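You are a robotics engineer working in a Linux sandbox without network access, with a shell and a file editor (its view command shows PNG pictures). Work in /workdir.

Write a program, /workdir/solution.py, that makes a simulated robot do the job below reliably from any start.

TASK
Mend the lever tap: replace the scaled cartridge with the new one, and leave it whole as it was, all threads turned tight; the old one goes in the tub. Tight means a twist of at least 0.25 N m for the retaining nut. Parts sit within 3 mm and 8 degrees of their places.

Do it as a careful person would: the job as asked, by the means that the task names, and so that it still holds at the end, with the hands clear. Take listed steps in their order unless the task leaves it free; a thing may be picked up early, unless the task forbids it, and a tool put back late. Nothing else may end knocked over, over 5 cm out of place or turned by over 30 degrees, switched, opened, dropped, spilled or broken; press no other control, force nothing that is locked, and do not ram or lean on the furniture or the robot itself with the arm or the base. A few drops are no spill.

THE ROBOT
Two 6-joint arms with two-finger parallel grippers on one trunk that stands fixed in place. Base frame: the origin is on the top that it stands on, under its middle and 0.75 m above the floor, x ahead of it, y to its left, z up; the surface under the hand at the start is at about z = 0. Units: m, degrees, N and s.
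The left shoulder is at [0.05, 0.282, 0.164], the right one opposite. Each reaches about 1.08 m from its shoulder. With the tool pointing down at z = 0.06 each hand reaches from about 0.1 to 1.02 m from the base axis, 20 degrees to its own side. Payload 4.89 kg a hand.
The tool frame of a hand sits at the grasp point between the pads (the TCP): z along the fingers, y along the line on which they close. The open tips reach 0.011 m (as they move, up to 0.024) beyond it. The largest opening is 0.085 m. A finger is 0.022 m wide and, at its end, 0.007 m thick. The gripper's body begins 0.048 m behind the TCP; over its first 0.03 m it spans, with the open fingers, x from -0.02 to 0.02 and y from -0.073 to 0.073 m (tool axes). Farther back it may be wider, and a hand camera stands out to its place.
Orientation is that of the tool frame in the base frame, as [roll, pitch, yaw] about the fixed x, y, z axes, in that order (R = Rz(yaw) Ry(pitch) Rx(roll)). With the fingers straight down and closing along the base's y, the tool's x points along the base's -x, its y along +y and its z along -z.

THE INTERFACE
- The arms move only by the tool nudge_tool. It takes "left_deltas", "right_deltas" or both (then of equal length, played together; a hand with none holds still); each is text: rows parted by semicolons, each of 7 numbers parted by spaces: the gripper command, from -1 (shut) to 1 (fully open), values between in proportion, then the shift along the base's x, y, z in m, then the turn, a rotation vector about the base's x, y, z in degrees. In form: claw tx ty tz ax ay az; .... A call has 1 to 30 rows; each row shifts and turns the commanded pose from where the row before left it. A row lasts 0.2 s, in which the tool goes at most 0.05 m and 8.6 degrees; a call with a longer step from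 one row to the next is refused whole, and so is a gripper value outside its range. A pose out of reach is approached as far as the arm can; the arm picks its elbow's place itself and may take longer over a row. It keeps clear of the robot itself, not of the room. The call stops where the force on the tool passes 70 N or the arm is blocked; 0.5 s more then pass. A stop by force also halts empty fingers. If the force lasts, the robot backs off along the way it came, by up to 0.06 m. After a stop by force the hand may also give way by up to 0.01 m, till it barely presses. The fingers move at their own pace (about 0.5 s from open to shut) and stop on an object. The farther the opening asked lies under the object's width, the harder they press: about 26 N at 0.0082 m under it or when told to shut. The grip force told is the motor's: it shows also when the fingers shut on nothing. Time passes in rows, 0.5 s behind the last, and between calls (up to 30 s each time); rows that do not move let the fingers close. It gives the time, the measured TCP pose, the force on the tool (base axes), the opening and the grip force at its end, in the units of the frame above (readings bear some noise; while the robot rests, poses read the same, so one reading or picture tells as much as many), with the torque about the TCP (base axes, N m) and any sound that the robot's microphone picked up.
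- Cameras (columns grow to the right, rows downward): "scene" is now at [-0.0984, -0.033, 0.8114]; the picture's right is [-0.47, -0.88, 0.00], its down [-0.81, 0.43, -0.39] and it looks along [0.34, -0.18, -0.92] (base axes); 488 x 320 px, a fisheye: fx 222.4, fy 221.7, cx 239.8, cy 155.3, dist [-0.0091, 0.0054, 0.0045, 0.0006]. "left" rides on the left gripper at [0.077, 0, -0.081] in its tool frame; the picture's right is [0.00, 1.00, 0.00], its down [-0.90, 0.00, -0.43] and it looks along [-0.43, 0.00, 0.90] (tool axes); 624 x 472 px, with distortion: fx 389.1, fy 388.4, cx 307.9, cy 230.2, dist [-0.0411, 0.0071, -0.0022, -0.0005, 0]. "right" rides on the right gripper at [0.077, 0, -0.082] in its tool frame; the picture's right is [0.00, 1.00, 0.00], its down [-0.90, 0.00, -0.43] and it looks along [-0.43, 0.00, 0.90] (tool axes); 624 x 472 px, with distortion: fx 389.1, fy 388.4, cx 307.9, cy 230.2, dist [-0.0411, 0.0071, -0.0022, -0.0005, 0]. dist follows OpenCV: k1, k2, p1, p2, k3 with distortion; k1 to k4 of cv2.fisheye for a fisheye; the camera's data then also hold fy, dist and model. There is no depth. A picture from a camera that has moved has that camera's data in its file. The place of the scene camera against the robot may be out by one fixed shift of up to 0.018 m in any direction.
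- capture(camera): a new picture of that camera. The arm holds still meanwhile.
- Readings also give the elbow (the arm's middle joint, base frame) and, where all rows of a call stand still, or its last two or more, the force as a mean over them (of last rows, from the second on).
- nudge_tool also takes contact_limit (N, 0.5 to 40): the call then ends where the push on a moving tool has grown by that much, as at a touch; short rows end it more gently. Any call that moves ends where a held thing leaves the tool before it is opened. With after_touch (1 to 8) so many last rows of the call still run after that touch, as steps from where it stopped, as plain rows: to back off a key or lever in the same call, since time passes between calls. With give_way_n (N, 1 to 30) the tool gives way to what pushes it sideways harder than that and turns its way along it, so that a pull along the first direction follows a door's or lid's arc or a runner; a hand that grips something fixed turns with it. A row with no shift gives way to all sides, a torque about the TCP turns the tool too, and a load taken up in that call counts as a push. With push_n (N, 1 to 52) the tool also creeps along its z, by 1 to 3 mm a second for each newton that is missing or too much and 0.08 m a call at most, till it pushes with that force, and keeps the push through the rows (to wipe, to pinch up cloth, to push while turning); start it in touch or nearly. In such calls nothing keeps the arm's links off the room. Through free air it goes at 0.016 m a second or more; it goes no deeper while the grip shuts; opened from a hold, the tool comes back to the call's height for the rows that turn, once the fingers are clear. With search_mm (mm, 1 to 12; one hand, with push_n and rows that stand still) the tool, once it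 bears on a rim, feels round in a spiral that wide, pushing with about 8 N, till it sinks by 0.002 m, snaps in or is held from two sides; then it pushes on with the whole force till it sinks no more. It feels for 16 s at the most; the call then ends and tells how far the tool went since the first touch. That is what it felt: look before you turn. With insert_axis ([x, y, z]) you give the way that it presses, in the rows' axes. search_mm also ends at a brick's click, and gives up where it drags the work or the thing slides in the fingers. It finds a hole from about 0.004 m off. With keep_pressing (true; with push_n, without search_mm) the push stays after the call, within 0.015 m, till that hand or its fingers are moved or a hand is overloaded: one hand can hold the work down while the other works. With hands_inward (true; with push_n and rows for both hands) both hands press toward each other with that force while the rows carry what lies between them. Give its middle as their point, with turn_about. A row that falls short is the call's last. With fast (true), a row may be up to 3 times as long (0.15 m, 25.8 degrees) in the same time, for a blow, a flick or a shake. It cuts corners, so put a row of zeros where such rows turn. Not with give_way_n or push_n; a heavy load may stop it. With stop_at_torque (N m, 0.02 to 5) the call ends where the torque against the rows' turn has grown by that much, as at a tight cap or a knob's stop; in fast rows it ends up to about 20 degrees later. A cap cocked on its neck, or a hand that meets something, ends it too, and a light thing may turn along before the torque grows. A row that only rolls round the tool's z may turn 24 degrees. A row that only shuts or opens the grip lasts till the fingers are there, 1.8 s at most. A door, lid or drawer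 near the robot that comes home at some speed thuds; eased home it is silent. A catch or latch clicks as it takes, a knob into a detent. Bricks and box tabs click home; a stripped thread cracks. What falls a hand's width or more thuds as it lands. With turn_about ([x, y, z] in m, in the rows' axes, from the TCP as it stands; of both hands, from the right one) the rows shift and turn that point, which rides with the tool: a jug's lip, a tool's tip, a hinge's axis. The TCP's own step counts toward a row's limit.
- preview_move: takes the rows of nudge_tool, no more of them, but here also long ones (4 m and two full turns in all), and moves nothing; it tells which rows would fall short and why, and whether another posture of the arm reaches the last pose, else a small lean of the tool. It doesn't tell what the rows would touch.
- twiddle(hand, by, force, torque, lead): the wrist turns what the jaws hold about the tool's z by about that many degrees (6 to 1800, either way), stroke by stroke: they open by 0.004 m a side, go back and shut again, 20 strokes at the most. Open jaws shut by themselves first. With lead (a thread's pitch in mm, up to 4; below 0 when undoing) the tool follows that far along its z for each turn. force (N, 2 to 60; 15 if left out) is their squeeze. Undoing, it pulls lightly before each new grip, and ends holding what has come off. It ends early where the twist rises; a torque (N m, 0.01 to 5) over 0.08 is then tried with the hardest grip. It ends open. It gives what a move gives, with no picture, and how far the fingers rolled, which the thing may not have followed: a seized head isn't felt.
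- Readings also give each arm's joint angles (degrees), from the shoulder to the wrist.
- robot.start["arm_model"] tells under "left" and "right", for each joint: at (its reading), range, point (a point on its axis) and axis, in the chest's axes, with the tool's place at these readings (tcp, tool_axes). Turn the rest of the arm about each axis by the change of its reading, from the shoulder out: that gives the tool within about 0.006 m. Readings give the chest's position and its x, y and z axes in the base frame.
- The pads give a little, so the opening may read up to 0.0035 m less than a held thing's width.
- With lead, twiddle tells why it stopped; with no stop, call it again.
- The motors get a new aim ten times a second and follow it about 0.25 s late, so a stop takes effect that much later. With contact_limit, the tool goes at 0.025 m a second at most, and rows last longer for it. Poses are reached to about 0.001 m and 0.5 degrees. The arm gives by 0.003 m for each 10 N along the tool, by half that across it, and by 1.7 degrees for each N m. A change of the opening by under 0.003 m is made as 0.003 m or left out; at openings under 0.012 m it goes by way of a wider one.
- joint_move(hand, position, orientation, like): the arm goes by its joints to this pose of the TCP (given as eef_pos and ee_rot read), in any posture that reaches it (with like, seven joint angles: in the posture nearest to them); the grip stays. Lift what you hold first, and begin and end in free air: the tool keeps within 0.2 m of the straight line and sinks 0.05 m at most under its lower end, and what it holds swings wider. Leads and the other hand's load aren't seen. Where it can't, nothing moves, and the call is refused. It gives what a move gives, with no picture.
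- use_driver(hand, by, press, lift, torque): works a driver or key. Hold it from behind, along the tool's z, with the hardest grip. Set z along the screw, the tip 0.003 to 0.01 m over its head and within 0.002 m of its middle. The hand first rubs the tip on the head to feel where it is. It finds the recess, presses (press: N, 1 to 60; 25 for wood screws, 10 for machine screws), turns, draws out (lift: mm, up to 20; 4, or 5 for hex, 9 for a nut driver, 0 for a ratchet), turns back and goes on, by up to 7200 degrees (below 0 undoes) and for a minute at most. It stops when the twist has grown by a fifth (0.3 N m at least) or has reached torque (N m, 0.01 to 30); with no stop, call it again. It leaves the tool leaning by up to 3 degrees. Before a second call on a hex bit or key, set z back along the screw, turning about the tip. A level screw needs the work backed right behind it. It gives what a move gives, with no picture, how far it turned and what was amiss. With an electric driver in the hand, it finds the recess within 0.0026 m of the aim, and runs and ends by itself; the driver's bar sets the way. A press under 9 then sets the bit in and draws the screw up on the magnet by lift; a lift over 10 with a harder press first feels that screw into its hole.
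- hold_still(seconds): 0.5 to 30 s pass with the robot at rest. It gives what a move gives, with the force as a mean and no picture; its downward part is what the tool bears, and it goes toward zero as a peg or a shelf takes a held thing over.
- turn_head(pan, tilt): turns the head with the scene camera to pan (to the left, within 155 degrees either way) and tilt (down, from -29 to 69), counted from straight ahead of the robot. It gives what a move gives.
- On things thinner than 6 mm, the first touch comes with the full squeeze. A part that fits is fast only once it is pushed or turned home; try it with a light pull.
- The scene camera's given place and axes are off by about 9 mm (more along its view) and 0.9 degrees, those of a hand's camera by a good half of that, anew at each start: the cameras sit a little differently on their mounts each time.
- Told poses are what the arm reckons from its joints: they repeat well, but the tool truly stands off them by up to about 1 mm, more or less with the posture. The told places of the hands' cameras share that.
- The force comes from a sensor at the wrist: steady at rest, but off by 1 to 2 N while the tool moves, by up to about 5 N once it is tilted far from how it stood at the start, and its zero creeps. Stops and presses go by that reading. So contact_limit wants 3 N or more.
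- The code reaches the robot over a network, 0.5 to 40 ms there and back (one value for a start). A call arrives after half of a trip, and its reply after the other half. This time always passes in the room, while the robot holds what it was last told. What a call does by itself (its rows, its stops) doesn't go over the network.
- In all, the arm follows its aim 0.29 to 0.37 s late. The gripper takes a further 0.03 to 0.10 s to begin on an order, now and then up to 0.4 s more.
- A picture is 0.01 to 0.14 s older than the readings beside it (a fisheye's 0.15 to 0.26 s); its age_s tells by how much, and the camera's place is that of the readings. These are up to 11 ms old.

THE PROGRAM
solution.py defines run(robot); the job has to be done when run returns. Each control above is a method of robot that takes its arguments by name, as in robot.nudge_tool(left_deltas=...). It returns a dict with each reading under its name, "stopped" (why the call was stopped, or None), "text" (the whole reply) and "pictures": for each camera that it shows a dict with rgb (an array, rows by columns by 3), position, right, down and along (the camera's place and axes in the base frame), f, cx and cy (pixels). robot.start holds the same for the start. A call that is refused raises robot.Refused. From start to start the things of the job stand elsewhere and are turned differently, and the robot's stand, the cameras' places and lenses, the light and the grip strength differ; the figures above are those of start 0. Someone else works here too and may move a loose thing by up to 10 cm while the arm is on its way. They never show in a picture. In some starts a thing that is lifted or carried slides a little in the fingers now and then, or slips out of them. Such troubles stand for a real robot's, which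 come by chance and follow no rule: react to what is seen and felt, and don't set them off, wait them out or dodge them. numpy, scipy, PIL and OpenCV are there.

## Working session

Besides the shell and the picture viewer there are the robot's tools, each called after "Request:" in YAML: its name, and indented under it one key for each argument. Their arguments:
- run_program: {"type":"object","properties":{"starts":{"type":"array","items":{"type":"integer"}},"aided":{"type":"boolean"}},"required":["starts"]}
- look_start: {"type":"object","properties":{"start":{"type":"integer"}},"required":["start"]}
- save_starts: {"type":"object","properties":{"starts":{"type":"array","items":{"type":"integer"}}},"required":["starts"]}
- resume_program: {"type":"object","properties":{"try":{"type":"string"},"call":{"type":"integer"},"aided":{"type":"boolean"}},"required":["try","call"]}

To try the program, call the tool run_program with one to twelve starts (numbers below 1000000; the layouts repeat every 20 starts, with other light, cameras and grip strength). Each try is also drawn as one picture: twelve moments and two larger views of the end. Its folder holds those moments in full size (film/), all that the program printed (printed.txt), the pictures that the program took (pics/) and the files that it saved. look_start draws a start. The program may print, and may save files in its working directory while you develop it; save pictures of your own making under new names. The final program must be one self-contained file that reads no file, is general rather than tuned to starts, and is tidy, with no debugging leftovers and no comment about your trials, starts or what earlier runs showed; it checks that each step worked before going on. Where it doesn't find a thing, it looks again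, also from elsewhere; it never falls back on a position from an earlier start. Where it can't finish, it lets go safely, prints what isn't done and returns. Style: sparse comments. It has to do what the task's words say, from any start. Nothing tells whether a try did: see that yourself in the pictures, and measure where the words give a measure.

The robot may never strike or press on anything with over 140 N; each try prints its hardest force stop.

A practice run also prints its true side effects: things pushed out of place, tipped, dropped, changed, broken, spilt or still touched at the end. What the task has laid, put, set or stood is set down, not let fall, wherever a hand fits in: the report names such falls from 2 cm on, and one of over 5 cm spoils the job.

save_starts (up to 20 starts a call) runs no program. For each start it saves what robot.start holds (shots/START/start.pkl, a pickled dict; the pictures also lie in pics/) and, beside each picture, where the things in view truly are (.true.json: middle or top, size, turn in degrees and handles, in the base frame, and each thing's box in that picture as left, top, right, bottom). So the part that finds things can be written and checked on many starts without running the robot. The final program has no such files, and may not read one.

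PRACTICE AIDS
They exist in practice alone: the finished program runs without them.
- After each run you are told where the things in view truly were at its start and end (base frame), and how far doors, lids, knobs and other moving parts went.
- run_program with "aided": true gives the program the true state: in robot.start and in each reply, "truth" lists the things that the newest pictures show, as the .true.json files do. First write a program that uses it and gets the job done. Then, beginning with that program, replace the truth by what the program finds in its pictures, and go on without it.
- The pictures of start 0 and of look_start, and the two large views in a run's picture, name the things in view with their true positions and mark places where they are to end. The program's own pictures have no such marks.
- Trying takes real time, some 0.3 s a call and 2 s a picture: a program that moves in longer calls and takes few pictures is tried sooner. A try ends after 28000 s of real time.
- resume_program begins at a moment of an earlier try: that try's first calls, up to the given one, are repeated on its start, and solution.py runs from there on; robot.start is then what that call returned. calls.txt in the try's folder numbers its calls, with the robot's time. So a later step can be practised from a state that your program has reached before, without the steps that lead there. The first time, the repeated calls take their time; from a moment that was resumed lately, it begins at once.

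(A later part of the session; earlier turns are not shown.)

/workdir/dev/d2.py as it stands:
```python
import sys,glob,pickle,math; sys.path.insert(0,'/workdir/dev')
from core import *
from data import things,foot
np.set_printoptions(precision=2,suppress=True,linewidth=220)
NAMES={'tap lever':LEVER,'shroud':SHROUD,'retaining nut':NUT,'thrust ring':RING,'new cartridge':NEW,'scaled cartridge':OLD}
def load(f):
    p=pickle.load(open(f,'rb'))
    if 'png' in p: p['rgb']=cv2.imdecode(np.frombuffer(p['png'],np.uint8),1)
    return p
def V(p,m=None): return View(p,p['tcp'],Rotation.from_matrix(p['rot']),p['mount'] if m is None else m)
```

```bash
cd /workdir && sed -n 860,1400p dev/core.py; cat mk.sh
```

```text
            return None
        lie, fit = fit_lie(views, part, place)
        foot = lie.middle - lie.axis * part.height / 2
        known = any(np.linalg.norm(other - foot) < 0.015 for other in self.feet.values() if other[2] < 0.04)
        coloured = sum(has_skin(view, part, foot, lie.axis) for view in views) >= 2
        if fit < 0.92 * part.clear or known or not coloured:
            return None
        ground = self.ground(foot)
        upright, fit = match(views, part, np.r_[foot[:2], ground], (0.008, 0.008, 0.006))
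        if lie.axis[2] > 0.9 and foot[2] < 0.04 and fit > part.clear and upright[2] < ground + 0.0025:
            return Lie(upright + UP * part.height / 2, UP, unit(lie.handle * [1, 1, 0]))
        return lie

    def suspects(self, part, aside):
        """Where a missing part may be: the new cartridge shows by its blue, the others by what has changed."""
        now, first = self.overview(aside), self.first_views[aside]
        cells = lattice((0.17, 0.33, 0), 0.002).reshape(171, 331, 3) + [self.mat[0] - 0.035, self.mat[1], 0.025]
        if part is NEW:
            strange = (now.sample(now.tints[2], cells) < -0.36).astype(float)
        else:
            before, after = (view.sample(cv2.GaussianBlur(view.rgb, (0, 0), 1.5), cells) for view in (first, now))
            ratio = np.log((after + 10) / (before + 10))
            ratio = np.nan_to_num(ratio - np.nanmedian(ratio, (0, 1)))
            change = np.max([ratio.max(-1), np.ptp(ratio, axis=-1), -ratio.max(-1) / 4], 0)  # shadows count less
            strange = np.clip(change / 0.2 - 0.5, 0, 1) * ~is_navy(after)
        for shape, pose in [*self.part_shapes(), *((shape, self.tap) for shape in TAP)]:
            for z in np.arange(shape.top, max(shape.top - 0.05, 0), -0.02):
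                behind = now.origin + (cells - now.origin) * (now.origin[2] - z) / (now.origin[2] - 0.025)
                strange[distance_to(shape, pose, behind) < 0.005] = 0
        cover, found = cv2.GaussianBlur(strange, (0, 0), 7, borderType=cv2.BORDER_CONSTANT), []
        while cover.max() > 0.12 and len(found) < 5:
            found.append(cells.reshape(-1, 3)[cover.argmax()] * [1, 1, 0])
            cover[np.linalg.norm(cells[..., :2] - found[-1][:2], axis=-1) < 0.04] = 0
        return found

    def locate(self, part):
        """Sights a part where it was left, or else searches for it and sets it upright."""
        if self.on_tap(part):
            if self.sight_on_tap(part, self.feet[part][2]):
                return
        elif part in self.feet and self.sight_aside(part, self.feet[part][:2]):
            return
        self.feet.pop(part, None)
        if self.sight_on_tap(part, part.seat + 0.03) or self.retrieve(part, np.r_[self.tap[:2], max(part.seat, 0.075)]):
            return
        if not any(self.retrieve(part, place) for aside in self.first_views for place in self.suspects(part, aside)):
            raise Trouble(f"the {part.name} is not to be found")

    def measure_load(self):
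        """Where the held part's foot is from the TCP, at yaw 0; the part has to hang true."""
        part, hand = self.load, self.hand
        view = self.look()
        foot, fit = match([view], part, hand.pos - [0, 0, part.hold + 0.009], (0.002, 0.002, 0.013))
        drop = hand.pos[2] - foot[2]
        if not hand.holds() or fit < 0.8 * part.clear or drop > part.hold + 0.006:
            raise Trouble(f"the {part.name} has slid in the fingers")
        if abs(drop - self.load_drop) < 0.003:
            drop = self.load_drop
            foot, _ = match([view], part, hand.pos - [0, 0, drop], (0.003, 0.003, 0))
        if part is LEVER:
            dot = find_dot(view, foot[2] + DOT_HEIGHT)
            self.load_turn = self.load_turn if dot is None else wrap(dot[1] - hand.yaw)
        if part is NEW:
            heading, face_on = lug_heading(view, foot)
            self.load_turn = wrap(heading - hand.yaw) if face_on else self.load_turn
        return np.array([turned(foot - hand.pos, -hand.yaw)[0], 0, -drop])

    # Handling

    def set_out(self):
        """Swings the left arm out of the way, finds the kit and calibrates the right camera on it."""
        left, hand = self.other, self.hand
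        left.rise(max(0.47 - left.pos[2], 0), 0.04)
        first = left.sense * left.read("joint angles")[0]
        pans = np.linspace(first, 130, 2 + int((130 - first) / 6))
        left.follow([[*(left.base + turned((0.38, -WRIST_ASIDE), pan)), 0.62, pan, 0] for pan in pans], 0.045)
        hand.reply = left.reply
        hand.rise(max(0.36 - hand.pos[2], 0), 0.04)
        view, (dot, heading) = self.find_tap()
        views, pixels = [view], [view.project(dot)]
        for turn, z in ((0, 0.26), (-150, 0.26), (-150, 0.175), (-50, 0.175), (50, 0.175), (140, 0.175), (140, 0.26)):
            goal = np.r_[dot[:2], z, hand.pan(dot) + turn, 0]
            if abs(hand.pose[4]) < 1:
                hand.roll(goal[3] - hand.yaw)
            hand.follow(goal)
            views.append(self.look())
            found = find_dot(views[-1], dot[2])
            if found is None:
                views.pop()
            else:
                pixels.append(views[-1].project(found[0]))
        self.mount, dot, error = calibrate(views, pixels, dot)
        if len(views) < 5 or error > 1.5:
            raise Trouble("the hand's camera could not be calibrated")
        view.mounted(self.mount)
        plate, _ = fit_outline([view], PLATE, np.r_[dot[:2], heading], (0.002, 0.002, 15))
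        self.tap = np.r_[dot[:2], plate[2]]
        self.mat, _ = fit_outline([view], MAT, self.tap + np.r_[turned((0.025, 0), plate[2]), 0], (0.04, 0.04, 3))
        self.feet = {part: np.r_[dot[:2], part.seat] for part in (LEVER, SHROUD, NUT, RING, OLD)}
        self.headings[LEVER] = heading
        for shift in ((0, 0), (0, -0.08), (0, 0.1)):
            self.tub = find_tub(view)
            if self.tub is not None:
                break
            hand.follow([*self.mat[:2] + shift, 0.33, 0, -15])
            view = self.look()
        else:
            raise Trouble("the tub is not to be found")
        for aside in (0.0, 0.12):
            for place in self.suspects(NEW, aside)[:1]:
                self.feet.setdefault(NEW, place + [0, 0, MAT_TOP])

    def find_tap(self):
        """A picture from above that shows the lever's dot, and that dot."""
        for pan in (0, 35, -35):
            self.hand.reply = self.robot.turn_head(pan=pan, tilt=66)
            middle = find_mat(View(self.robot.capture(camera="scene")["pictures"]["scene"]))
            if middle is None:
                continue
            for shift in ((0, 0), (0.05, 0.08), (0.07, -0.05)):
                self.hand.follow([*(middle + shift), 0.33, 0, -15])
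                view = self.look()
                found = find_dot(view, LEVER.seat + DOT_HEIGHT)
                if found is not None:
                    return view, found
        raise Trouble("the tap is not to be found")

    def stroke_ends(self):
        pan = self.hand.pan(self.tap)
        return pan - 150, pan + 150

    def regrip_nut(self, z, yaw):
        self.hand.spread(NUT.width + 0.012)
        self.hand.roll(yaw - self.hand.yaw)
        self.hand.follow([*self.tap[:2], z, yaw, 0])
        self.hand.close_on(NUT.width)

    def unscrew(self):
        """Turns the held nut anticlockwise, stroke by stroke, till it comes away."""
        hand, (first, last) = self.hand, self.stroke_ends()
        z = hand.pos[2]
        hand.roll(15, pace=1.5)
        for _ in range(8):
            angle = last - hand.yaw
            if hand.roll(angle, 0.001 + PITCH * angle / 360, stop_at_torque=0.6):
                angle -= last - hand.yaw
            if not hand.rise(0.004, 0.001, contact_limit=4):
                return
            z = min(z + PITCH * angle / 360, THREAD_START + NUT.hold)
            self.regrip_nut(z, first)
        raise Trouble("the nut does not come off")

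    def screw_down(self, brisk):
        """Turns the held nut clockwise: briskly by so many degrees, then by feel till it is tight."""
        hand, (last, first) = self.hand, self.stroke_ends()
        total, wary, firm = 0.0, 0, 0
        while total < 3 * THREAD_TURN:
            if hand.yaw < last + 3:
                self.regrip_nut(NUT.seat + NUT.hold + 0.002, first)
            before = hand.yaw
            if total < brisk - 30:
                angle = min(before - last, brisk - total)
                if hand.roll(-angle, -0.001 - PITCH * angle / 360, stop_at_torque=0.5):
                    brisk, wary = 0, 3
            elif wary:
                hand.roll(-3)
                twist = hand.twist()
                firm += (twist > 0.3) + (twist > 0.45)
                if firm >= 4:
                    hand.spread(NUT.opening)
                    return
                wary = 3 if twist > 0.15 else wary - 1
            else:
                angle = min(before - last, 30)
                if hand.roll(-angle, -PITCH * angle / 360, 5, stop_at_torque=0.2) or hand.read("ft_torque")[2] > 0.2:
                    wary = 3
            total += max(before - hand.yaw, 1)
        raise Trouble("the nut does not come tight")

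    def fetch(self, part):
        """Takes a part that was just sighted, frees it if it is on the tap, and lifts it clear."""
        hand = self.hand
        fitted = self.on_tap(part)
        foot = np.r_[self.feet[part][:2], part.seat] if self.sits(part) else self.feet[part]
        yaw = self.stroke_ends()[0] if fitted and part is NUT else self.grasp_yaw(part, foot)
        if yaw is None:
            raise Trouble(f"the fingers do not fit round the {part.name}")
        z = foot[2] + part.hold - 0.003 * (fitted and part is RING)
        self.travel([*foot[:2], z + HOVER], yaw)
        hand.spread(part.width + 0.008)
        hand.follow([*foot[:2], hand.pos[2], yaw, 0])
        hand.feel_down(z, 0.005)
        if hand.pos[2] > z + 0.003:
            raise Trouble(f"the fingers met something on the way to the {part.name}")
        hand.close_on(part.width)
        self.load_drop = hand.pos[2] - foot[2]
        if fitted and part is NUT:
            self.unscrew()
        del self.feet[part]
        self.load, self.load_turn = part, wrap(self.headings.get(part, 0) - hand.yaw)
        self.load_discs = self.footprint(part, part.height + 0.022)
        if fitted and part in (LEVER, SHROUD):
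            hand.rise(0.006, 0.0007)
        hand.rise(self.clear_height(hand.pose)[0] - hand.pos[2], 0.012)
        self.check_load()

    def check_load(self):
        if not self.hand.holds():
            raise Trouble(f"the {self.load.name} has left the fingers")

    def let_go(self):
        self.load = None
        self.hand.spread(self.hand.held_width + 0.012)
        self.hand.rise(HOVER)

    def release(self, z):
        """Lets go of the held part, whose foot is at this height."""
        self.feet[self.load], self.headings[self.load] = np.r_[self.hand.pos[:2], z], wrap(self.hand.yaw + self.load_turn)
        self.let_go()

    def touch_down(self):
        self.check_load()
        if not self.hand.feel_down(self.ground(self.hand.pos) + 0.012):
            raise Trouble(f"the {self.load.name} found nothing to stand on")

    def put_down(self, xy, yaw):
        self.carry(xy, yaw)
        self.touch_down()
        self.release(float(self.ground(xy)))

    def retrieve(self, part, place):
        """Turns a part that lies about here, step by step, till it stands; tells whether it is there."""
        for _ in range(5):
            lie = self.sight_lie(part, place)
            if lie is None:
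                return False
            if lie.axis is UP and self.sight_aside(part, lie.middle[:2]):
                if self.grasp_yaw(part, self.feet[part]) is not None:
                    return True
            self.feet.pop(part, None)
            place = self.turn_up(part, lie)
        raise Trouble(f"the {part.name} does not come upright")

    def turn_up(self, part, lie):
        """Takes a part as it lies and sets it on the mat, upright or a quarter turn nearer to that; gives where."""
        hand = self.hand
        pose, width, lean, tilt = self.plan_turn(part, lie)
        self.travel(pose[:3] + [0, 0, 0.07], *pose[3:])
        hand.spread(width + 0.009)
        hand.follow([*pose[:2], hand.pos[2], *pose[3:]])
        if hand.feel_down(pose[2], 0.003) and hand.pos[2] > pose[2] + 0.006:
            raise Trouble(f"the fingers met something on the way to the {part.name}")
        hand.close_on(width)
        swings = part is LEVER and abs(tilt) == 90
        balls = [(lie.middle + lie.axis * along, part.radius + 0.008) for along in (-part.height / 3, part.height / 3)]
        balls += [(lie.middle + lie.handle * out + lie.axis * 0.012, 0.02) for out in (0.04, 0.075)]
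        self.load = part
        self.load_discs = np.array([(*leaned(turned(middle - hand.pos, -pose[3]), -pose[4]) - UP * radius, radius)
                                    for middle, radius in balls])
        self.load_turn = 180 * ((level(pose[3]) @ lie.handle > 0) != swings)
        hand.rise(self.clear_height(hand.pose)[0] - hand.pos[2], 0.012)
        self.check_load()
        xy, yaw = self.resting_place(part, lean, LEANS if tilt else ())
        backwards = level(yaw + self.load_turn)
        self.travel([*xy - 0.07 * swings * backwards[:2], 0], yaw, lean)
        self.touch_down()
        if swings:  # it stands on its handle's tip, and turns between the fingers as its head is swung down
            angles = np.radians(np.arange(0, 71, 5))[:, None]
            arc = (hand.pos[2] - MAT_TOP - 0.008) * (np.sin(angles) * backwards + np.cos(angles) * UP)
            hand.rise(-0.002)
            hand.play(np.pad(np.diff(arc, axis=0), ((0, 0), (0, 3))), contact_limit=25)
            self.touch_down()
        self.let_go()
        return np.r_[xy, 0]

    def insert(self):
        """Lowers the held part onto the tap, feeling for the way in."""
        part, hand = self.load, self.hand
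        z, slack = (THREAD_START, 0.0045) if part is NUT else (part.seat, 0.003 if part is RING else 0.004)

        def yaw():
            if part is NUT:
                return self.stroke_ends()[1]
            return hand.nearest_yaw(self.tap, self.tap[2] - self.load_turn * (part in (LEVER, NEW)))

        self.measure_load()
        self.carry(self.tap[:2], yaw())
        offset = self.measure_load()
        hand.follow([*(self.tap[:2] - turned(offset[:2], yaw())), hand.pos[2], yaw(), 0])
        for feel in (False, False, True, False, True, False):
            if feel:
                hand.stay(2, push_n=6, search_mm=4)
            elif not hand.feel_down(z - offset[2] - 0.006):
                raise Trouble(f"the {part.name} did not meet the tap")
            self.check_load()
            if hand.pos[2] + offset[2] < z + slack:
                return
        raise Trouble(f"the {part.name} does not go on")

    def press_home(self, part):
        """Pushes a snap fit home from above with the fingertips."""
        hand = self.hand
        hand.spread(0.024 if part is SHROUD else 0.012)
        hand.follow([*self.tap[:2], part.seat + part.height + 0.034, hand.yaw, 0])
        for force in (32, 45):
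            hand.stay(6, push_n=force)
            if "snap" in hand.heard.split("pop")[-1]:
                break
        hand.rise(0.015)

    def free_hand(self):
        """After trouble: stands what is still held on the mat, and lifts the hand."""
        part, hand = self.load, self.hand
        if part and hand.holds():
            hand.rise(max(self.clear_height(hand.pose)[0] - hand.pos[2], 0), 0.005, contact_limit=12)
            with suppress(NoRoom):
                xy, yaw = self.resting_place(part)
                self.carry(xy, yaw)
            self.touch_down()
            self.release(float(self.ground(hand.pos)))
        else:
            self.load = None
            hand.spread(min(max(float(hand.read("finger_gap")), hand.opening) + 0.012, 0.085))
            hand.rise(0.03)

    # The steps of the job

    def take_off(self, part):
        self.locate(part)
        self.fetch(part)
        self.put_down(*self.resting_place(part))
        self.locate(part)
        if self.on_tap(part):
            raise Trouble(f"the {part.name} is still on the tap")

    def scrap(self, part):
        self.survey()
        self.locate(part)
        self.fetch(part)
        towards = turned(self.tap[:2] + [0.1, 0] - self.tub[:2], -self.tub[2])
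        spot = self.tub[:2] + turned(np.sign(towards) * (0.008, 0.022), self.tub[2])
        self.put_down(spot, self.hand.nearest_yaw(spot, self.tub[2]))
        self.locate(part)
        if distance_to(TUB, self.tub, self.feet[part]) > -0.015:
            raise Trouble(f"the {part.name} is not in the tub")

    def put_on(self, part):
        hand = self.hand
        self.locate(part)
        if not self.sits(part):
            self.fetch(part)
            hand.heard = ""
            self.insert()
            if part is NUT:
                self.feet[part], self.load = np.r_[self.tap[:2], part.seat], None
                self.screw_down(THREAD_TURN - 220)
            else:
                self.release(part.seat)
        elif part is NUT:
            self.regrip_nut(part.seat + part.hold + 0.002, self.stroke_ends()[1])
            self.screw_down(0)
        if part in (SHROUD, LEVER):
            self.press_home(part)
        self.locate(part)
        if not self.sits(part):
            raise Trouble(f"the {part.name} does not sit in its place")

    def attempt(self, step, part):
        for tries_left in reversed(range(TRIES)):
            try:
                return step(part)
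            except (Trouble, self.robot.Refused) as trouble:
                if not tries_left:
                    raise
                print(f"Trying again: {trouble}")
                self.recover()

    def recover(self):
        for _ in range(3):
            try:
                self.free_hand()
                return self.survey()
            except (Trouble, self.robot.Refused) as trouble:
                print(f"While letting go: {trouble}")


def run(robot):
    job = Job(robot)
    steps = [("find the new cartridge", job.locate, NEW)]
    steps += [(f"take off the {part.name}", job.take_off, part) for part in (LEVER, SHROUD, NUT, RING)]
    steps += [("put the scaled cartridge in the tub", job.scrap, OLD)]
    steps += [(f"fit the {part.name}", job.put_on, part) for part in (NEW, RING, NUT, SHROUD, LEVER)]
    ready = False
    try:
        job.set_out()
        ready = True
        while steps:
            job.attempt(*steps[0][1:])
            steps.pop(0)
    except (Trouble, robot.Refused) as trouble:
        print(f"Stopped: {trouble}. Not done: {', '.join(step[0] for step in steps)}.")
    else:
        print("The tap is mended and the scaled cartridge is in the tub.")
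    if ready:
        job.recover()
#!/bin/bash
# mk.sh dev|drops|final
cd /workdir
case $1 in
 final) cp dev/core.py solution.py;;
 dev) cat dev/core.py dev/proxy.py > solution.py;;
 *) cat dev/core.py dev/proxy.py dev/$1.py > solution.py;;
esac
python -m py_compile solution.py
```

```bash
cd /workdir && ls runs | grep 021; cat dev/rec.py; cat dev/proxy.py; cat dev/drops.py; cat dev/t13.py; cat dev/t14.py
```

```text
021_start154
021_start155
021_start156
021_start157
021_start158
021_start159
021_start160
021_start161
021_start162
021_start163
021_start164
021_start165
import sys,re,glob
short={'levlev':'lev','shrshr':'shr','retnut':'nut','thrrin':'ring','newcar':'new','scacar':'old'}
for d in sys.argv[1:]:
    L=open(d+'/log.txt').read().split('\n'); print('=====',d); last=''; trouble=False
    for i,l in enumerate(L):
        if l.startswith('  #'):
            last=l
        if l.startswith(('PRINT','DROP','REFUSED')): print(i,l[:150])
        elif l.startswith(('    fit_lie',)) and i>40:
            w=last.split(); part=short.get(w[2],''); m=re.search(r' '+part+r'\(.*?\)',last)
            print(i,w[0],l.strip().replace('[','').replace(']','').replace('.0,',',').replace('. ',' ').replace('  ',' ').replace('handle 0 0 0. ','').replace('handle 0 0 0 ',''),'| true',m[0] if m else None)
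        elif l.startswith('    plan_turn'): print(i,l)


import json as _json, pickle as _pickle, sys as _sys, time as _time
_run = run
_T0 = _time.time()
def _note(s):
    with open('log.txt', 'a') as o: o.write(s + '\n')
_print = print
def print(*a):
    _print(*a); _note('PRINT ' + ' '.join(map(str, a)))
_SHORT = {'tap lever': 'lev', 'shroud': 'shr', 'retaining nut': 'nut', 'thrust ring': 'ring', 'new cartridge': 'new', 'scaled cartridge': 'old', 'lever tap': 'tap', 'tub': 'tub'}
class _Proxy:
    def __init__(self, robot):
        self._r, self.start, self.Refused, self._n, self._calls, self._job = robot, robot.start, robot.Refused, 0, 0, None
    def __getattr__(self, name):
        def call(**kw):
            f = _sys._getframe(1); stack = []; part = ''
            while f and f.f_code.co_name != 'run':
                stack.append(f.f_code.co_name)
                if isinstance(f.f_locals.get('self'), Job): self._job = f.f_locals['self']
                if isinstance(f.f_locals.get('part'), Part): part = f.f_locals['part'].name.split()[0][:3] + f.f_locals['part'].name.split()[-1][:3]
                f = f.f_back
            where = '<'.join(s for s in stack if s not in ('play', 'attempt', '<listcomp>', '<genexpr>', 'look', '_dropping_play', '_suspects_logged'))
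            try: r = getattr(self._r, name)(**kw)
            except self.Refused as e:
                _note(f'REFUSED {where} {e}'); raise
            self._calls += 1
            if name == 'capture':
                self._n += 1
                p = r['pictures'][kw['camera']]; t = r.get('truth') or []
                t = t['things'] if isinstance(t, dict) else t
                j = self._job
                meta = dict({k: v for k, v in p.items() if k != 'rgb'}, tcp=j.hand.pos, rot=j.hand.tool.as_matrix(), truth=t, mount=j.mount, where=where, part=part,
                            png=cv2.imencode('.png', np.asarray(p['rgb']))[1].tobytes())
                _pickle.dump(meta, open(f'{self._n:03d}_{where.split("<")[0]}_{part}.pkl', 'wb'))
                tr = ' '.join(f"{_SHORT[k['name']]}({k['centre'][0]*1000:.0f} {k['centre'][1]*1000:.0f} f{k['foot_top_z'][0]*1000:.0f} y{k['yaw']+90:.0f}" + (f" T{k['tilt']}" if k['tilt'] else '') + ')' for k in t if k['name'] in _SHORT)
                _note(f'  #{self._n} {where} {part} tap={np.round(j.tap * [1000, 1000, 1], 1) if j.tap is not None else None} {tr}')
                return r
            s = 'left' if 'left_deltas' in kw else 'right'
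            extra = [l[:200] for l in r['text'].split('\n') if not l.startswith(('left_', 'right_', 'chest', 'head', 't:', 'left joints', 'right joints', 'truth', 'stops so far', 'stopped in row'))]
            g = lambda v, k=1, d=1: ' '.join(f'{x*k:.{d}f}' for x in v)
            q = r[s + '_joint angles']
            _note(f"{self._calls} {s[0]} t={r['t']} {where} {part} p={g(r[s+'_eef_pos'],1000)} y={q[0]-q[6]:.1f} l={math.degrees(math.acos(min(1, -Rotation.from_euler('xyz', r[s+'_ee_rot'], degrees=True).apply([0, 0, 1])[2]))):.0f} F={g(r[s+'_wrist_force'])} Tz={r[s+'_ft_torque'][2]:.2f} g={r[s+'_finger_gap']*1000:.1f} ey={r[s+'_elbow'][1]*1000:.0f} {('STOP ' + r['stopped'][:40]) if r['stopped'] else ''} {extra or ''}")
            return r
        return call
_match = match
def match(views, part, guess, reach):
    foot, fit = _match(views, part, guess, reach)
    _note(f'    match {part.name} {np.round(foot * 1000, 1)} fit {fit:.2f}')
    return foot, fit
def run(robot):
    _run(_Proxy(robot))
    _note(f'END w={_time.time()-_T0:.0f}')
_fit_lie = fit_lie
def fit_lie(views, part, place):
    t = _time.process_time()
    lie, fit = _fit_lie(views, part, place)
    foot = lie.middle - lie.axis * part.height / 2
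    _note(f'    fit_lie {part.name} at {np.round(place * 1000)} -> {np.round(lie.middle * 1000, 1)} tilt {math.degrees(math.acos(np.clip(lie.axis[2], -1, 1))):.0f} way {bearing(lie.axis):.0f} handle {np.round(lie.handle, 2)} fit {fit:.2f} skin {[int(has_skin(v, part, foot, lie.axis)) for v in views]} cpu {_time.process_time() - t:.1f}')
    return lie, fit
_plan_turn = Job.plan_turn
def _plan_logged(self, part, lie):
    r = _plan_turn(self, part, lie)
    _note(f'    plan_turn {np.round(r[0] * [1000, 1000, 1000, 1, 1], 1)} width {r[1]} end lean {r[2]:.0f} end tilt {r[3]:.0f}')
    return r
Job.plan_turn = _plan_logged
_suspects = Job.suspects
def _suspects_logged(self, part, aside):
    r = _suspects(self, part, aside)
    _note(f'    suspects {part.name} {[np.round(x[:2] * 1000).tolist() for x in r]}')
    return r
Job.suspects = _suspects_logged


# practice only: lets go of a carried part on purpose, to exercise the recovery
import random as _random
_rng = _random.Random()
_CHANCE = {'default': 0.35, ('scrap', 'scaled cartridge'): 1, ('put_on', 'new cartridge'): 1}
_plan = {}
_play = Hand.play
def _dropping_play(self, steps, **guards):
    f = _sys._getframe(1); names = []; job = None
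    while f and f.f_code.co_name != 'run':
        names.append(f.f_code.co_name)
        if isinstance(f.f_locals.get('self'), Job): job = f.f_locals['self']
        f = f.f_back
    if job and job.load and self.held_width and not guards and not {'recover', 'turn_up'} & set(names):
        step = next((n for n in names if n in ('take_off', 'scrap', 'put_on')), None)
        key = (step, job.load.name)
        length = np.linalg.norm(np.array(steps)[:, :3], axis=1).cumsum()
        if key not in _plan:
            _plan[key] = _rng.uniform(0.04, 0.26) if _rng.random() < _CHANCE.get(key, _CHANCE['default']) else 9e9
        if length[-1] > _plan[key] and len(steps) <= 28:
            k = int(np.argmax(length > _plan[key])); _plan[key] = 9e9
            claws = [2 * self.opening / 0.085 - 1] * k + [2 * (job.load.width + 0.012) / 0.085 - 1] * 2
            rows = '; '.join(' '.join(f'{v:.6f}' for v in (c, *s)) for c, s in zip(claws, list(steps) + [[0] * 6] * 2))
            self.reply = self.robot.nudge_tool(right_deltas=rows)
            self.opening, self.held_width = job.load.width + 0.012, None
            _note(f'DROP {key} at {np.round(self.pos * 1000)}')
            raise Trouble('practice drop')
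        _plan[key] -= length[-1]
    return _play(self, steps, **guards)
Hand.play = _dropping_play
from d2 import *
import types
class FakeRobot:
    def __init__(s):
        s.start=pickle.load(open('/workdir/shots/0/start.pkl','rb'))
def truth(p):
    return {k['name']:k for k in p['truth']}
cases=[(127,21),(132,32),(132,46),(133,41),(134,14),(135,15),(136,32),(137,18),(137,36),(138,39),(140,18),(141,17)]
short={'levlev':LEVER,'shrshr':SHROUD,'retnut':NUT,'thrrin':RING,'newcar':NEW,'scacar':OLD}
def mkjob(p0,p):
    j=Job(FakeRobot()); t=truth(p0); 
    tp=t['lever tap']; h=tp['yaw']+90
    lev=t['tap lever']
    v0=V(p0)
    dot=find_dot(v0,0.132)
    j.tap=np.r_[dot[0][:2],wrap(h)]
    j.tap[2]=fit_outline([v0],PLATE,np.r_[dot[0][:2],dot[1]],(0.002,0.002,15))[0][2]
    j.mat,_=fit_outline([v0],MAT,j.tap+np.r_[turned((0.025,0),j.tap[2]),0],(0.04,0.04,3))
    j.tub=find_tub(v0)
    return j,v0
if __name__=='__main__':
  for s,n in cases:
    p0=load(glob.glob(f'/workdir/runs/019_start{s}/010_*')[0]); f=glob.glob(f'/workdir/runs/019_start{s}/{n:03d}_*.pkl')[0]; p=load(f)
    part=short[f.split('_')[-1][:-4]]
    j,v0=mkjob(p0,p)
    t=truth(p)
    for name,pt in NAMES.items():
        if name in t and pt is not part:
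            k=t[name]; j.feet[pt]=np.r_[k['centre'][:2],k['foot_top_z'][0]]
            if pt is LEVER:
                d=find_dot(V(p),k['foot_top_z'][0]+DOT_HEIGHT)
                if d: j.feet[pt][:2]=d[0][:2]; j.headings[pt]=d[1]
        elif pt is not part and pt in (NUT,RING,OLD): j.feet[pt]=np.r_[j.tap[:2],pt.seat]
    j.first_views[0.0]=v0; j.overview=lambda a:V(p)
    k=t.get([n for n in NAMES if NAMES[n] is part][0])
    print(s,n,part.name,'true',None if k is None else (np.round(np.array(k['centre'])*1000),k['tilt']),[np.round(x[:2]*1000) for x in j.suspects(part,0.0)], 'tap',j.tap*[1000,1000,1])
from t13 import *
import time
for s in (127,132,137):
    p0=load(glob.glob(f'/workdir/runs/019_start{s}/010_*')[0])
    j,v0=mkjob(p0,p0)
    j.feet={part: np.r_[j.tap[:2], part.seat] for part in (LEVER, SHROUD, NUT, RING, OLD)}
    j.headings[LEVER]=0
    j.first_views[0.0]=v0; j.overview=lambda a:v0
    j.feet[NEW]=j.suspects(NEW,0.0)[0]+[0,0,MAT_TOP]
    print(s,j.tap,j.feet[NEW]-np.r_[j.tap[:2],0])
    for part in (LEVER,SHROUD,NUT,RING):
        del j.feet[part]; j.load=part; j.load_turn=0
        t=time.time(); xy,yaw=j.resting_place(part); t=time.time()-t
        try: b=j.resting_place(part,-50,LEANS); b=(b[0]-j.tap[:2],b[1])
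        except Trouble as e: b=e
        print(' ',part.name,xy-j.tap[:2],round(yaw),f'{t:.1f}s', 'leans:',b)
        j.feet[part]=np.r_[xy,MAT_TOP]; j.headings[part]=yaw
    del j.feet[OLD]; j.load=OLD
    for leans in ((0,),(35,),(-50,),(35,LEANS)):
        try: b=j.resting_place(OLD,*leans); b=(b[0]-j.tap[:2],b[1])
        except Trouble as e: b=e
        print('  old',leans,b)
    j.load=None
    for part,mid,axis,handle in ((SHROUD,(0.06,-0.07,0.02),(0,0,-1),(0,0,0)),(SHROUD,(0.09,0.0,0.034),(0.6,0.8,0),(0,0,0)),(OLD,(0.0,0.09,0.023),(1,0,0),(0,0,0)),(OLD,(0.0,0.2,0.023),(0,1,0),(0,0,0)),(LEVER,(0.0,0.2,0.02),(0,0.2,-0.98),(0,0.98,0.2)),(RING,(0.05,0.075,0.016),(0,0.5,0.866),(0,0,0))):
        lie=Lie(np.r_[j.tap[:2],0]+mid,np.array(axis,float),np.array(handle,float))
        keep=j.feet.pop(part,None)
        t=time.time()
        try: r=j.plan_turn(part,lie); print('  ',part.name,mid,axis,'->',(r[0]-np.r_[j.tap[:2],0,0,0])*[1000,1000,1000,1,1],r[1:],f'{time.time()-t:.1f}s')
        except Trouble as e: print('  ',part.name,e)
        if keep is not None: j.feet[part]=keep
```

```bash
cd /workdir && python dev/rec.py runs/021_start165* | tail -40; python dev/rec.py runs/021_start159* | tail -30;  python dev/rec.py runs/021_start162* | tail -30
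```

```text
===== runs/021_start165
132 DROP ('take_off', 'retaining nut') at [364. 214.  59.]
133 PRINT Trying again: practice drop
152 #27 fit_lie retaining nut at 260 119 82 -> 261.7 118.6 94.8 tilt 8 way 171 fit 0.49 skin 0, 0, 0 cpu 1.7 | true  nut(364 188 f5 y210)
162 #31 fit_lie retaining nut at 360 187  0 -> 363.5 187.2 16.6 tilt 2 way -72 fit 0.67 skin 1, 1, 1 cpu 1.3 | true  nut(364 188 f5 y210)
221 DROP ('scrap', 'scaled cartridge') at [243.  40. 176.]
222 PRINT Trying again: practice drop
243 #46 fit_lie scaled cartridge at 260 119 75 -> 257.4 105.8 127.1 tilt 1 way 67 fit 0.56 skin 1, 1, 1 cpu 1.4 | true  old(256 107 f91 y0)
245     plan_turn [257.4 105.6 122.   65.6   0. ] width 0.035 end lean 1 end tilt -0
264 #49 fit_lie scaled cartridge at 311 10  0 -> 311.3  7.9 40.6 tilt 1 way 63 fit 0.57 skin 1, 1, 1 cpu 1.3 | true  old(311 11 f5 y-65)
299 DROP ('put_on', 'new cartridge') at [259. 119. 194.]
300 PRINT Trying again: practice drop
319 #59 fit_lie new cartridge at 260 119 75 -> 254.4 117.8 104.4 tilt 8 way -163 fit 0.37 skin 0, 0, 0 cpu 1.3 | true  new(309 263 f-5 y-53 T90)
329 #63 fit_lie new cartridge at 310 261  0 -> 309.5 262.6 21.9 tilt 90 way 127 fit 0.58 skin 1, 1, 1 cpu 1.3 | true  new(309 263 f-5 y-53 T90)
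331     plan_turn [291.  287.3  32.3 -53.8  25. ] width 0.01 end lean -50 end tilt -0
336 PRINT Trying again: the fingers met something on the way to the new cartridge
355 #69 fit_lie new cartridge at 260 119 75 -> 254.2 117.8 105.2 tilt 9 way -169 fit 0.36 skin 0, 0, 0 cpu 1.4 | true  new(310 263 f-4 y-52 T90)
365 #73 fit_lie new cartridge at 310 261  0 -> 310.9 263.6 22.7 tilt 90 way 128 fit 0.59 skin 1, 1, 1 cpu 1.3 | true  new(310 263 f-4 y-52 T90)
367     plan_turn [292.1 288.1  33.3 -53.9  25. ] width 0.01 end lean -50 end tilt -0
372 PRINT Trying again: the fingers met something on the way to the new cartridge
391 #79 fit_lie new cartridge at 260 119 75 -> 253.6 118 106 tilt 8 way -163 fit 0.36 skin 0, 0, 0 cpu 1.4 | true  new(311 264 f-4 y-49 T90)
401 #83 fit_lie new cartridge at 312 261  0 -> 312.5 264.2 21.7 tilt 89 way 132 fit 0.56 skin 1, 1, 1 cpu 1.4 | true  new(311 264 f-4 y-49 T90)
403     plan_turn [291.9 287.2  32.5 -48.9  25. ] width 0.01 end lean -50 end tilt -0
408 PRINT Trying again: the fingers met something on the way to the new cartridge
427 #89 fit_lie new cartridge at 260 119 75 -> 253.4 117.8 105.2 tilt 8 way -163 fit 0.37 skin 0, 0, 0 cpu 1.3 | true  new(313 263 f-4 y-48 T90)
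437 #93 fit_lie new cartridge at 312 261  0 -> 313.7 263.6 21.5 tilt 90 way 131 fit 0.58 skin 1, 1, 1 cpu 1.2 | true  new(313 263 f-4 y-48 T90)
439     plan_turn [293.3 286.8  32.1 -49.   25. ] width 0.01 end lean -50 end tilt -0
444 PRINT Trying again: the fingers met something on the way to the new cartridge
463 #99 fit_lie new cartridge at 260 119 75 -> 253.6 118.4 105 tilt 8 way -163 fit 0.38 skin 0, 0, 0 cpu 1.2 | true  new(313 263 f-4 y-49 T90)
473 #103 fit_lie new cartridge at 312 261  0 -> 313.1 263.6 22.3 tilt 91 way 131 fit 0.57 skin 1, 1, 1 cpu 1.3 | true  new(313 263 f-4 y-49 T90)
475     plan_turn [292.7 286.8  32.2 -49.   25. ] width 0.01 end lean -50 end tilt -0
480 PRINT Stopped: the fingers met something on the way to the new cartridge. Not done: fit the new cartridge, fit the thrust ring, fit the retaining nut,
173 #30 fit_lie thrust ring at 210 19 97 -> 209.7 19.4 98.8 tilt 7 way 69 fit 0.56 skin 0, 0, 0 cpu 1.1 | true  ring(280 69 f5 y-1 T20)
183 #34 fit_lie thrust ring at 277 66  0 -> 280  68.6 13.5 tilt 20 way -3 fit 0.75 skin 1, 1, 1 cpu 1.0 | true  ring(280 69 f5 y-1 T20)
185     plan_turn [280.   68.6  27.2 176.3   0. ] width 0.039 end lean -20 end tilt -0
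206 #37 fit_lie thrust ring at 265 143  0 -> 262.6 145.7  8 tilt 1 way 67 fit 0.76 skin 1, 1, 1 cpu 1.0 | true  ring(263 146 f5 y180)
244 DROP ('scrap', 'scaled cartridge') at [189. -72. 166.]
245 PRINT Trying again: practice drop
266 #49 fit_lie scaled cartridge at 210 19 75 -> 205.9 11.4 112.1 tilt 28 way -115 fit 0.38 skin 0, 0, 0 cpu 1.4 | true  old(197 -35 f17 y1)
276 #53 fit_lie scaled cartridge at 199 -42  0 -> 198.6 -36.2 52.4 tilt 0 way 0 fit 0.53 skin 1, 1, 1 cpu 1.3 | true  old(197 -35 f17 y1)
311 DROP ('put_on', 'new cartridge') at [198.  82. 180.]
312 PRINT Trying again: practice drop
331 #63 fit_lie new cartridge at 210 19 75 -> 202.7 19.2 107.7 tilt 6 way -173 fit 0.37 skin 0, 0, 0 cpu 1.5 | true  new(193 155 f-2 y90 T90)
341 #67 fit_lie new cartridge at 199 152  0 -> 193.8 154.6 23.5 tilt 89 way 90 fit 0.61 skin 1, 1, 1 cpu 1.3 | true  new(193 155 f-2 y90 T90)
343     plan_turn [194.  150.6  29.9  88.2 -50. ] width 0.035 end lean 35 end tilt 0
344 PRINT Trying again: there is no room for the arm
361 #73 fit_lie new cartridge at 210 19 75 -> 203.9 14.4 105.6 tilt 7 way -124 fit 0.38 skin 0, 0, 0 cpu 1.3 | true  new(193 155 f-2 y90 T90)
371 #77 fit_lie new cartridge at 197 152  0 -> 194.4 154.8 22.1 tilt 90 way 89 fit 0.63 skin 1, 1, 1 cpu 1.5 | true  new(193 155 f-2 y90 T90)
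373     plan_turn [194.5 150.7  28.8  88.2 -50. ] width 0.035 end lean 35 end tilt 0
374 PRINT Trying again: there is no room for the arm
391 #83 fit_lie new cartridge at 210 19 75 -> 203.7 19.2 108.1 tilt 8 way -176 fit 0.37 skin 0, 0, 0 cpu 1.4 | true  new(193 155 f-2 y90 T90)
401 #87 fit_lie new cartridge at 197 152  0 -> 193.8 155  23.3 tilt 90 way 89 fit 0.62 skin 1, 1, 1 cpu 1.3 | true  new(193 155 f-2 y90 T90)
403     plan_turn [193.9 150.9  30.   88.3 -50. ] width 0.035 end lean 35 end tilt 0
404 PRINT Trying again: there is no room for the arm
421 #93 fit_lie new cartridge at 210 19 75 -> 203.1 19.6 109.1 tilt 6 way -180 fit 0.36 skin 0, 0, 0 cpu 1.4 | true  new(193 155 f-2 y90 T90)
431 #97 fit_lie new cartridge at 197 152  0 -> 193.8 154.8 22.1 tilt 90 way 89 fit 0.60 skin 1, 1, 1 cpu 1.2 | true  new(193 155 f-2 y90 T90)
433     plan_turn [193.9 150.7  28.8  88.2 -50. ] width 0.035 end lean 35 end tilt 0
434 PRINT Trying again: there is no room for the arm
451 #103 fit_lie new cartridge at 210 19 75 -> 203.3 20.2 106.9 tilt 6 way 170 fit 0.37 skin 0, 0, 0 cpu 1.4 | true  new(193 155 f-2 y90 T90)
461 #107 fit_lie new cartridge at 199 152  0 -> 193.8 154.8 23.5 tilt 90 way 89 fit 0.61 skin 1, 1, 1 cpu 1.4 | true  new(193 155 f-2 y90 T90)
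463     plan_turn [193.9 150.7  30.2  88.2 -50. ] width 0.035 end lean 35 end tilt 0
464 PRINT Stopped: there is no room for the arm. Not done: fit the new cartridge, fit the thrust ring, fit the retaining nut, fit the shroud, fit the leve
===== runs/021_start162
54 PRINT Trying again: stopped in row 4 (right hand): the held thing left the tool; the commanded pose is now the measured one
73 #21 fit_lie lever at 260 20 109 -> 243.9 20.3 146.3 tilt 12 way 130 handle 0.9 -0.39 0.19 fit 0.33 skin 1, 1, 1 cpu 1.4 | true  lev(176 60 f5 y243)
83 #25 fit_lie lever at 190 88  0 -> 184.3 67.4 17 tilt 82 way -29 handle -0.18 -0.58 -0.79 fit 0.42 skin 1, 1, 1 cpu 1.2 | true  lev(176 60 f5 y243)
85 PRINT Trying again: the fingers do not fit round the lever
102 #31 fit_lie lever at 260 20 109 -> 244.5 20.1 144.7 tilt 9 way 109 handle -0.2 -0.97 0.13 fit 0.33 skin 1, 1, 1 cpu 1.3 | true  lev(176 60 f5 y243)
112 #35 fit_lie lever at 190 88  0 -> 181.5 69.4 21.2 tilt 113 way 153 handle 0.57 0.71 -0.42 fit 0.43 skin 1, 1, 1 cpu 1.3 | true  lev(176 60 f5 y243)
114 PRINT Trying again: the fingers do not fit round the lever
131 #41 fit_lie lever at 260 20 109 -> 243.5 20.5 145.1 tilt 7 way 38 handle -0.19 -0.98 0.09 fit 0.33 skin 1, 1, 1 cpu 1.2 | true  lev(176 60 f5 y243)
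141 #45 fit_lie lever at 190 88  0 -> 183.7 67.2 16.8 tilt 82 way -29 handle -0.2 -0.6 -0.78 fit 0.43 skin 1, 1, 1 cpu 1.3 | true  lev(176 60 f5 y243)
143 PRINT Trying again: the fingers do not fit round the lever
160 #51 fit_lie lever at 260 20 109 -> 243.9 19.9 145.1 tilt 9 way 86 handle -1  0.07 -0  fit 0.33 skin 1, 1, 1 cpu 1.2 | true  lev(176 60 f5 y243)
170 #55 fit_lie lever at 190 88  0 -> 180.1 70.2 21.8 tilt 103 way 153 handle 0.18 -0.12 -0.98 fit 0.42 skin 1, 1, 1 cpu 1.2 | true  lev(176 60 f5 y243)
172 PRINT Trying again: the fingers do not fit round the lever
189 #61 fit_lie lever at 260 20 109 -> 244.7 18.9 140.3 tilt 167 way -63 handle -0.99 0.12 -0.12 fit 0.33 skin 1, 1, 1 cpu 1.2 | true  lev(176 60 f5 y243)
199 #65 fit_lie lever at 190 88  0 -> 180.1 67.8 18.2 tilt 107 way 153 handle 0.51 0.57 -0.64 fit 0.42 skin 1, 1, 1 cpu 1.2 | true  lev(176 60 f5 y243)
201 PRINT Stopped: the fingers do not fit round the lever. Not done: take off the lever, take off the shroud, take off the retaining nut, take off the thr
```

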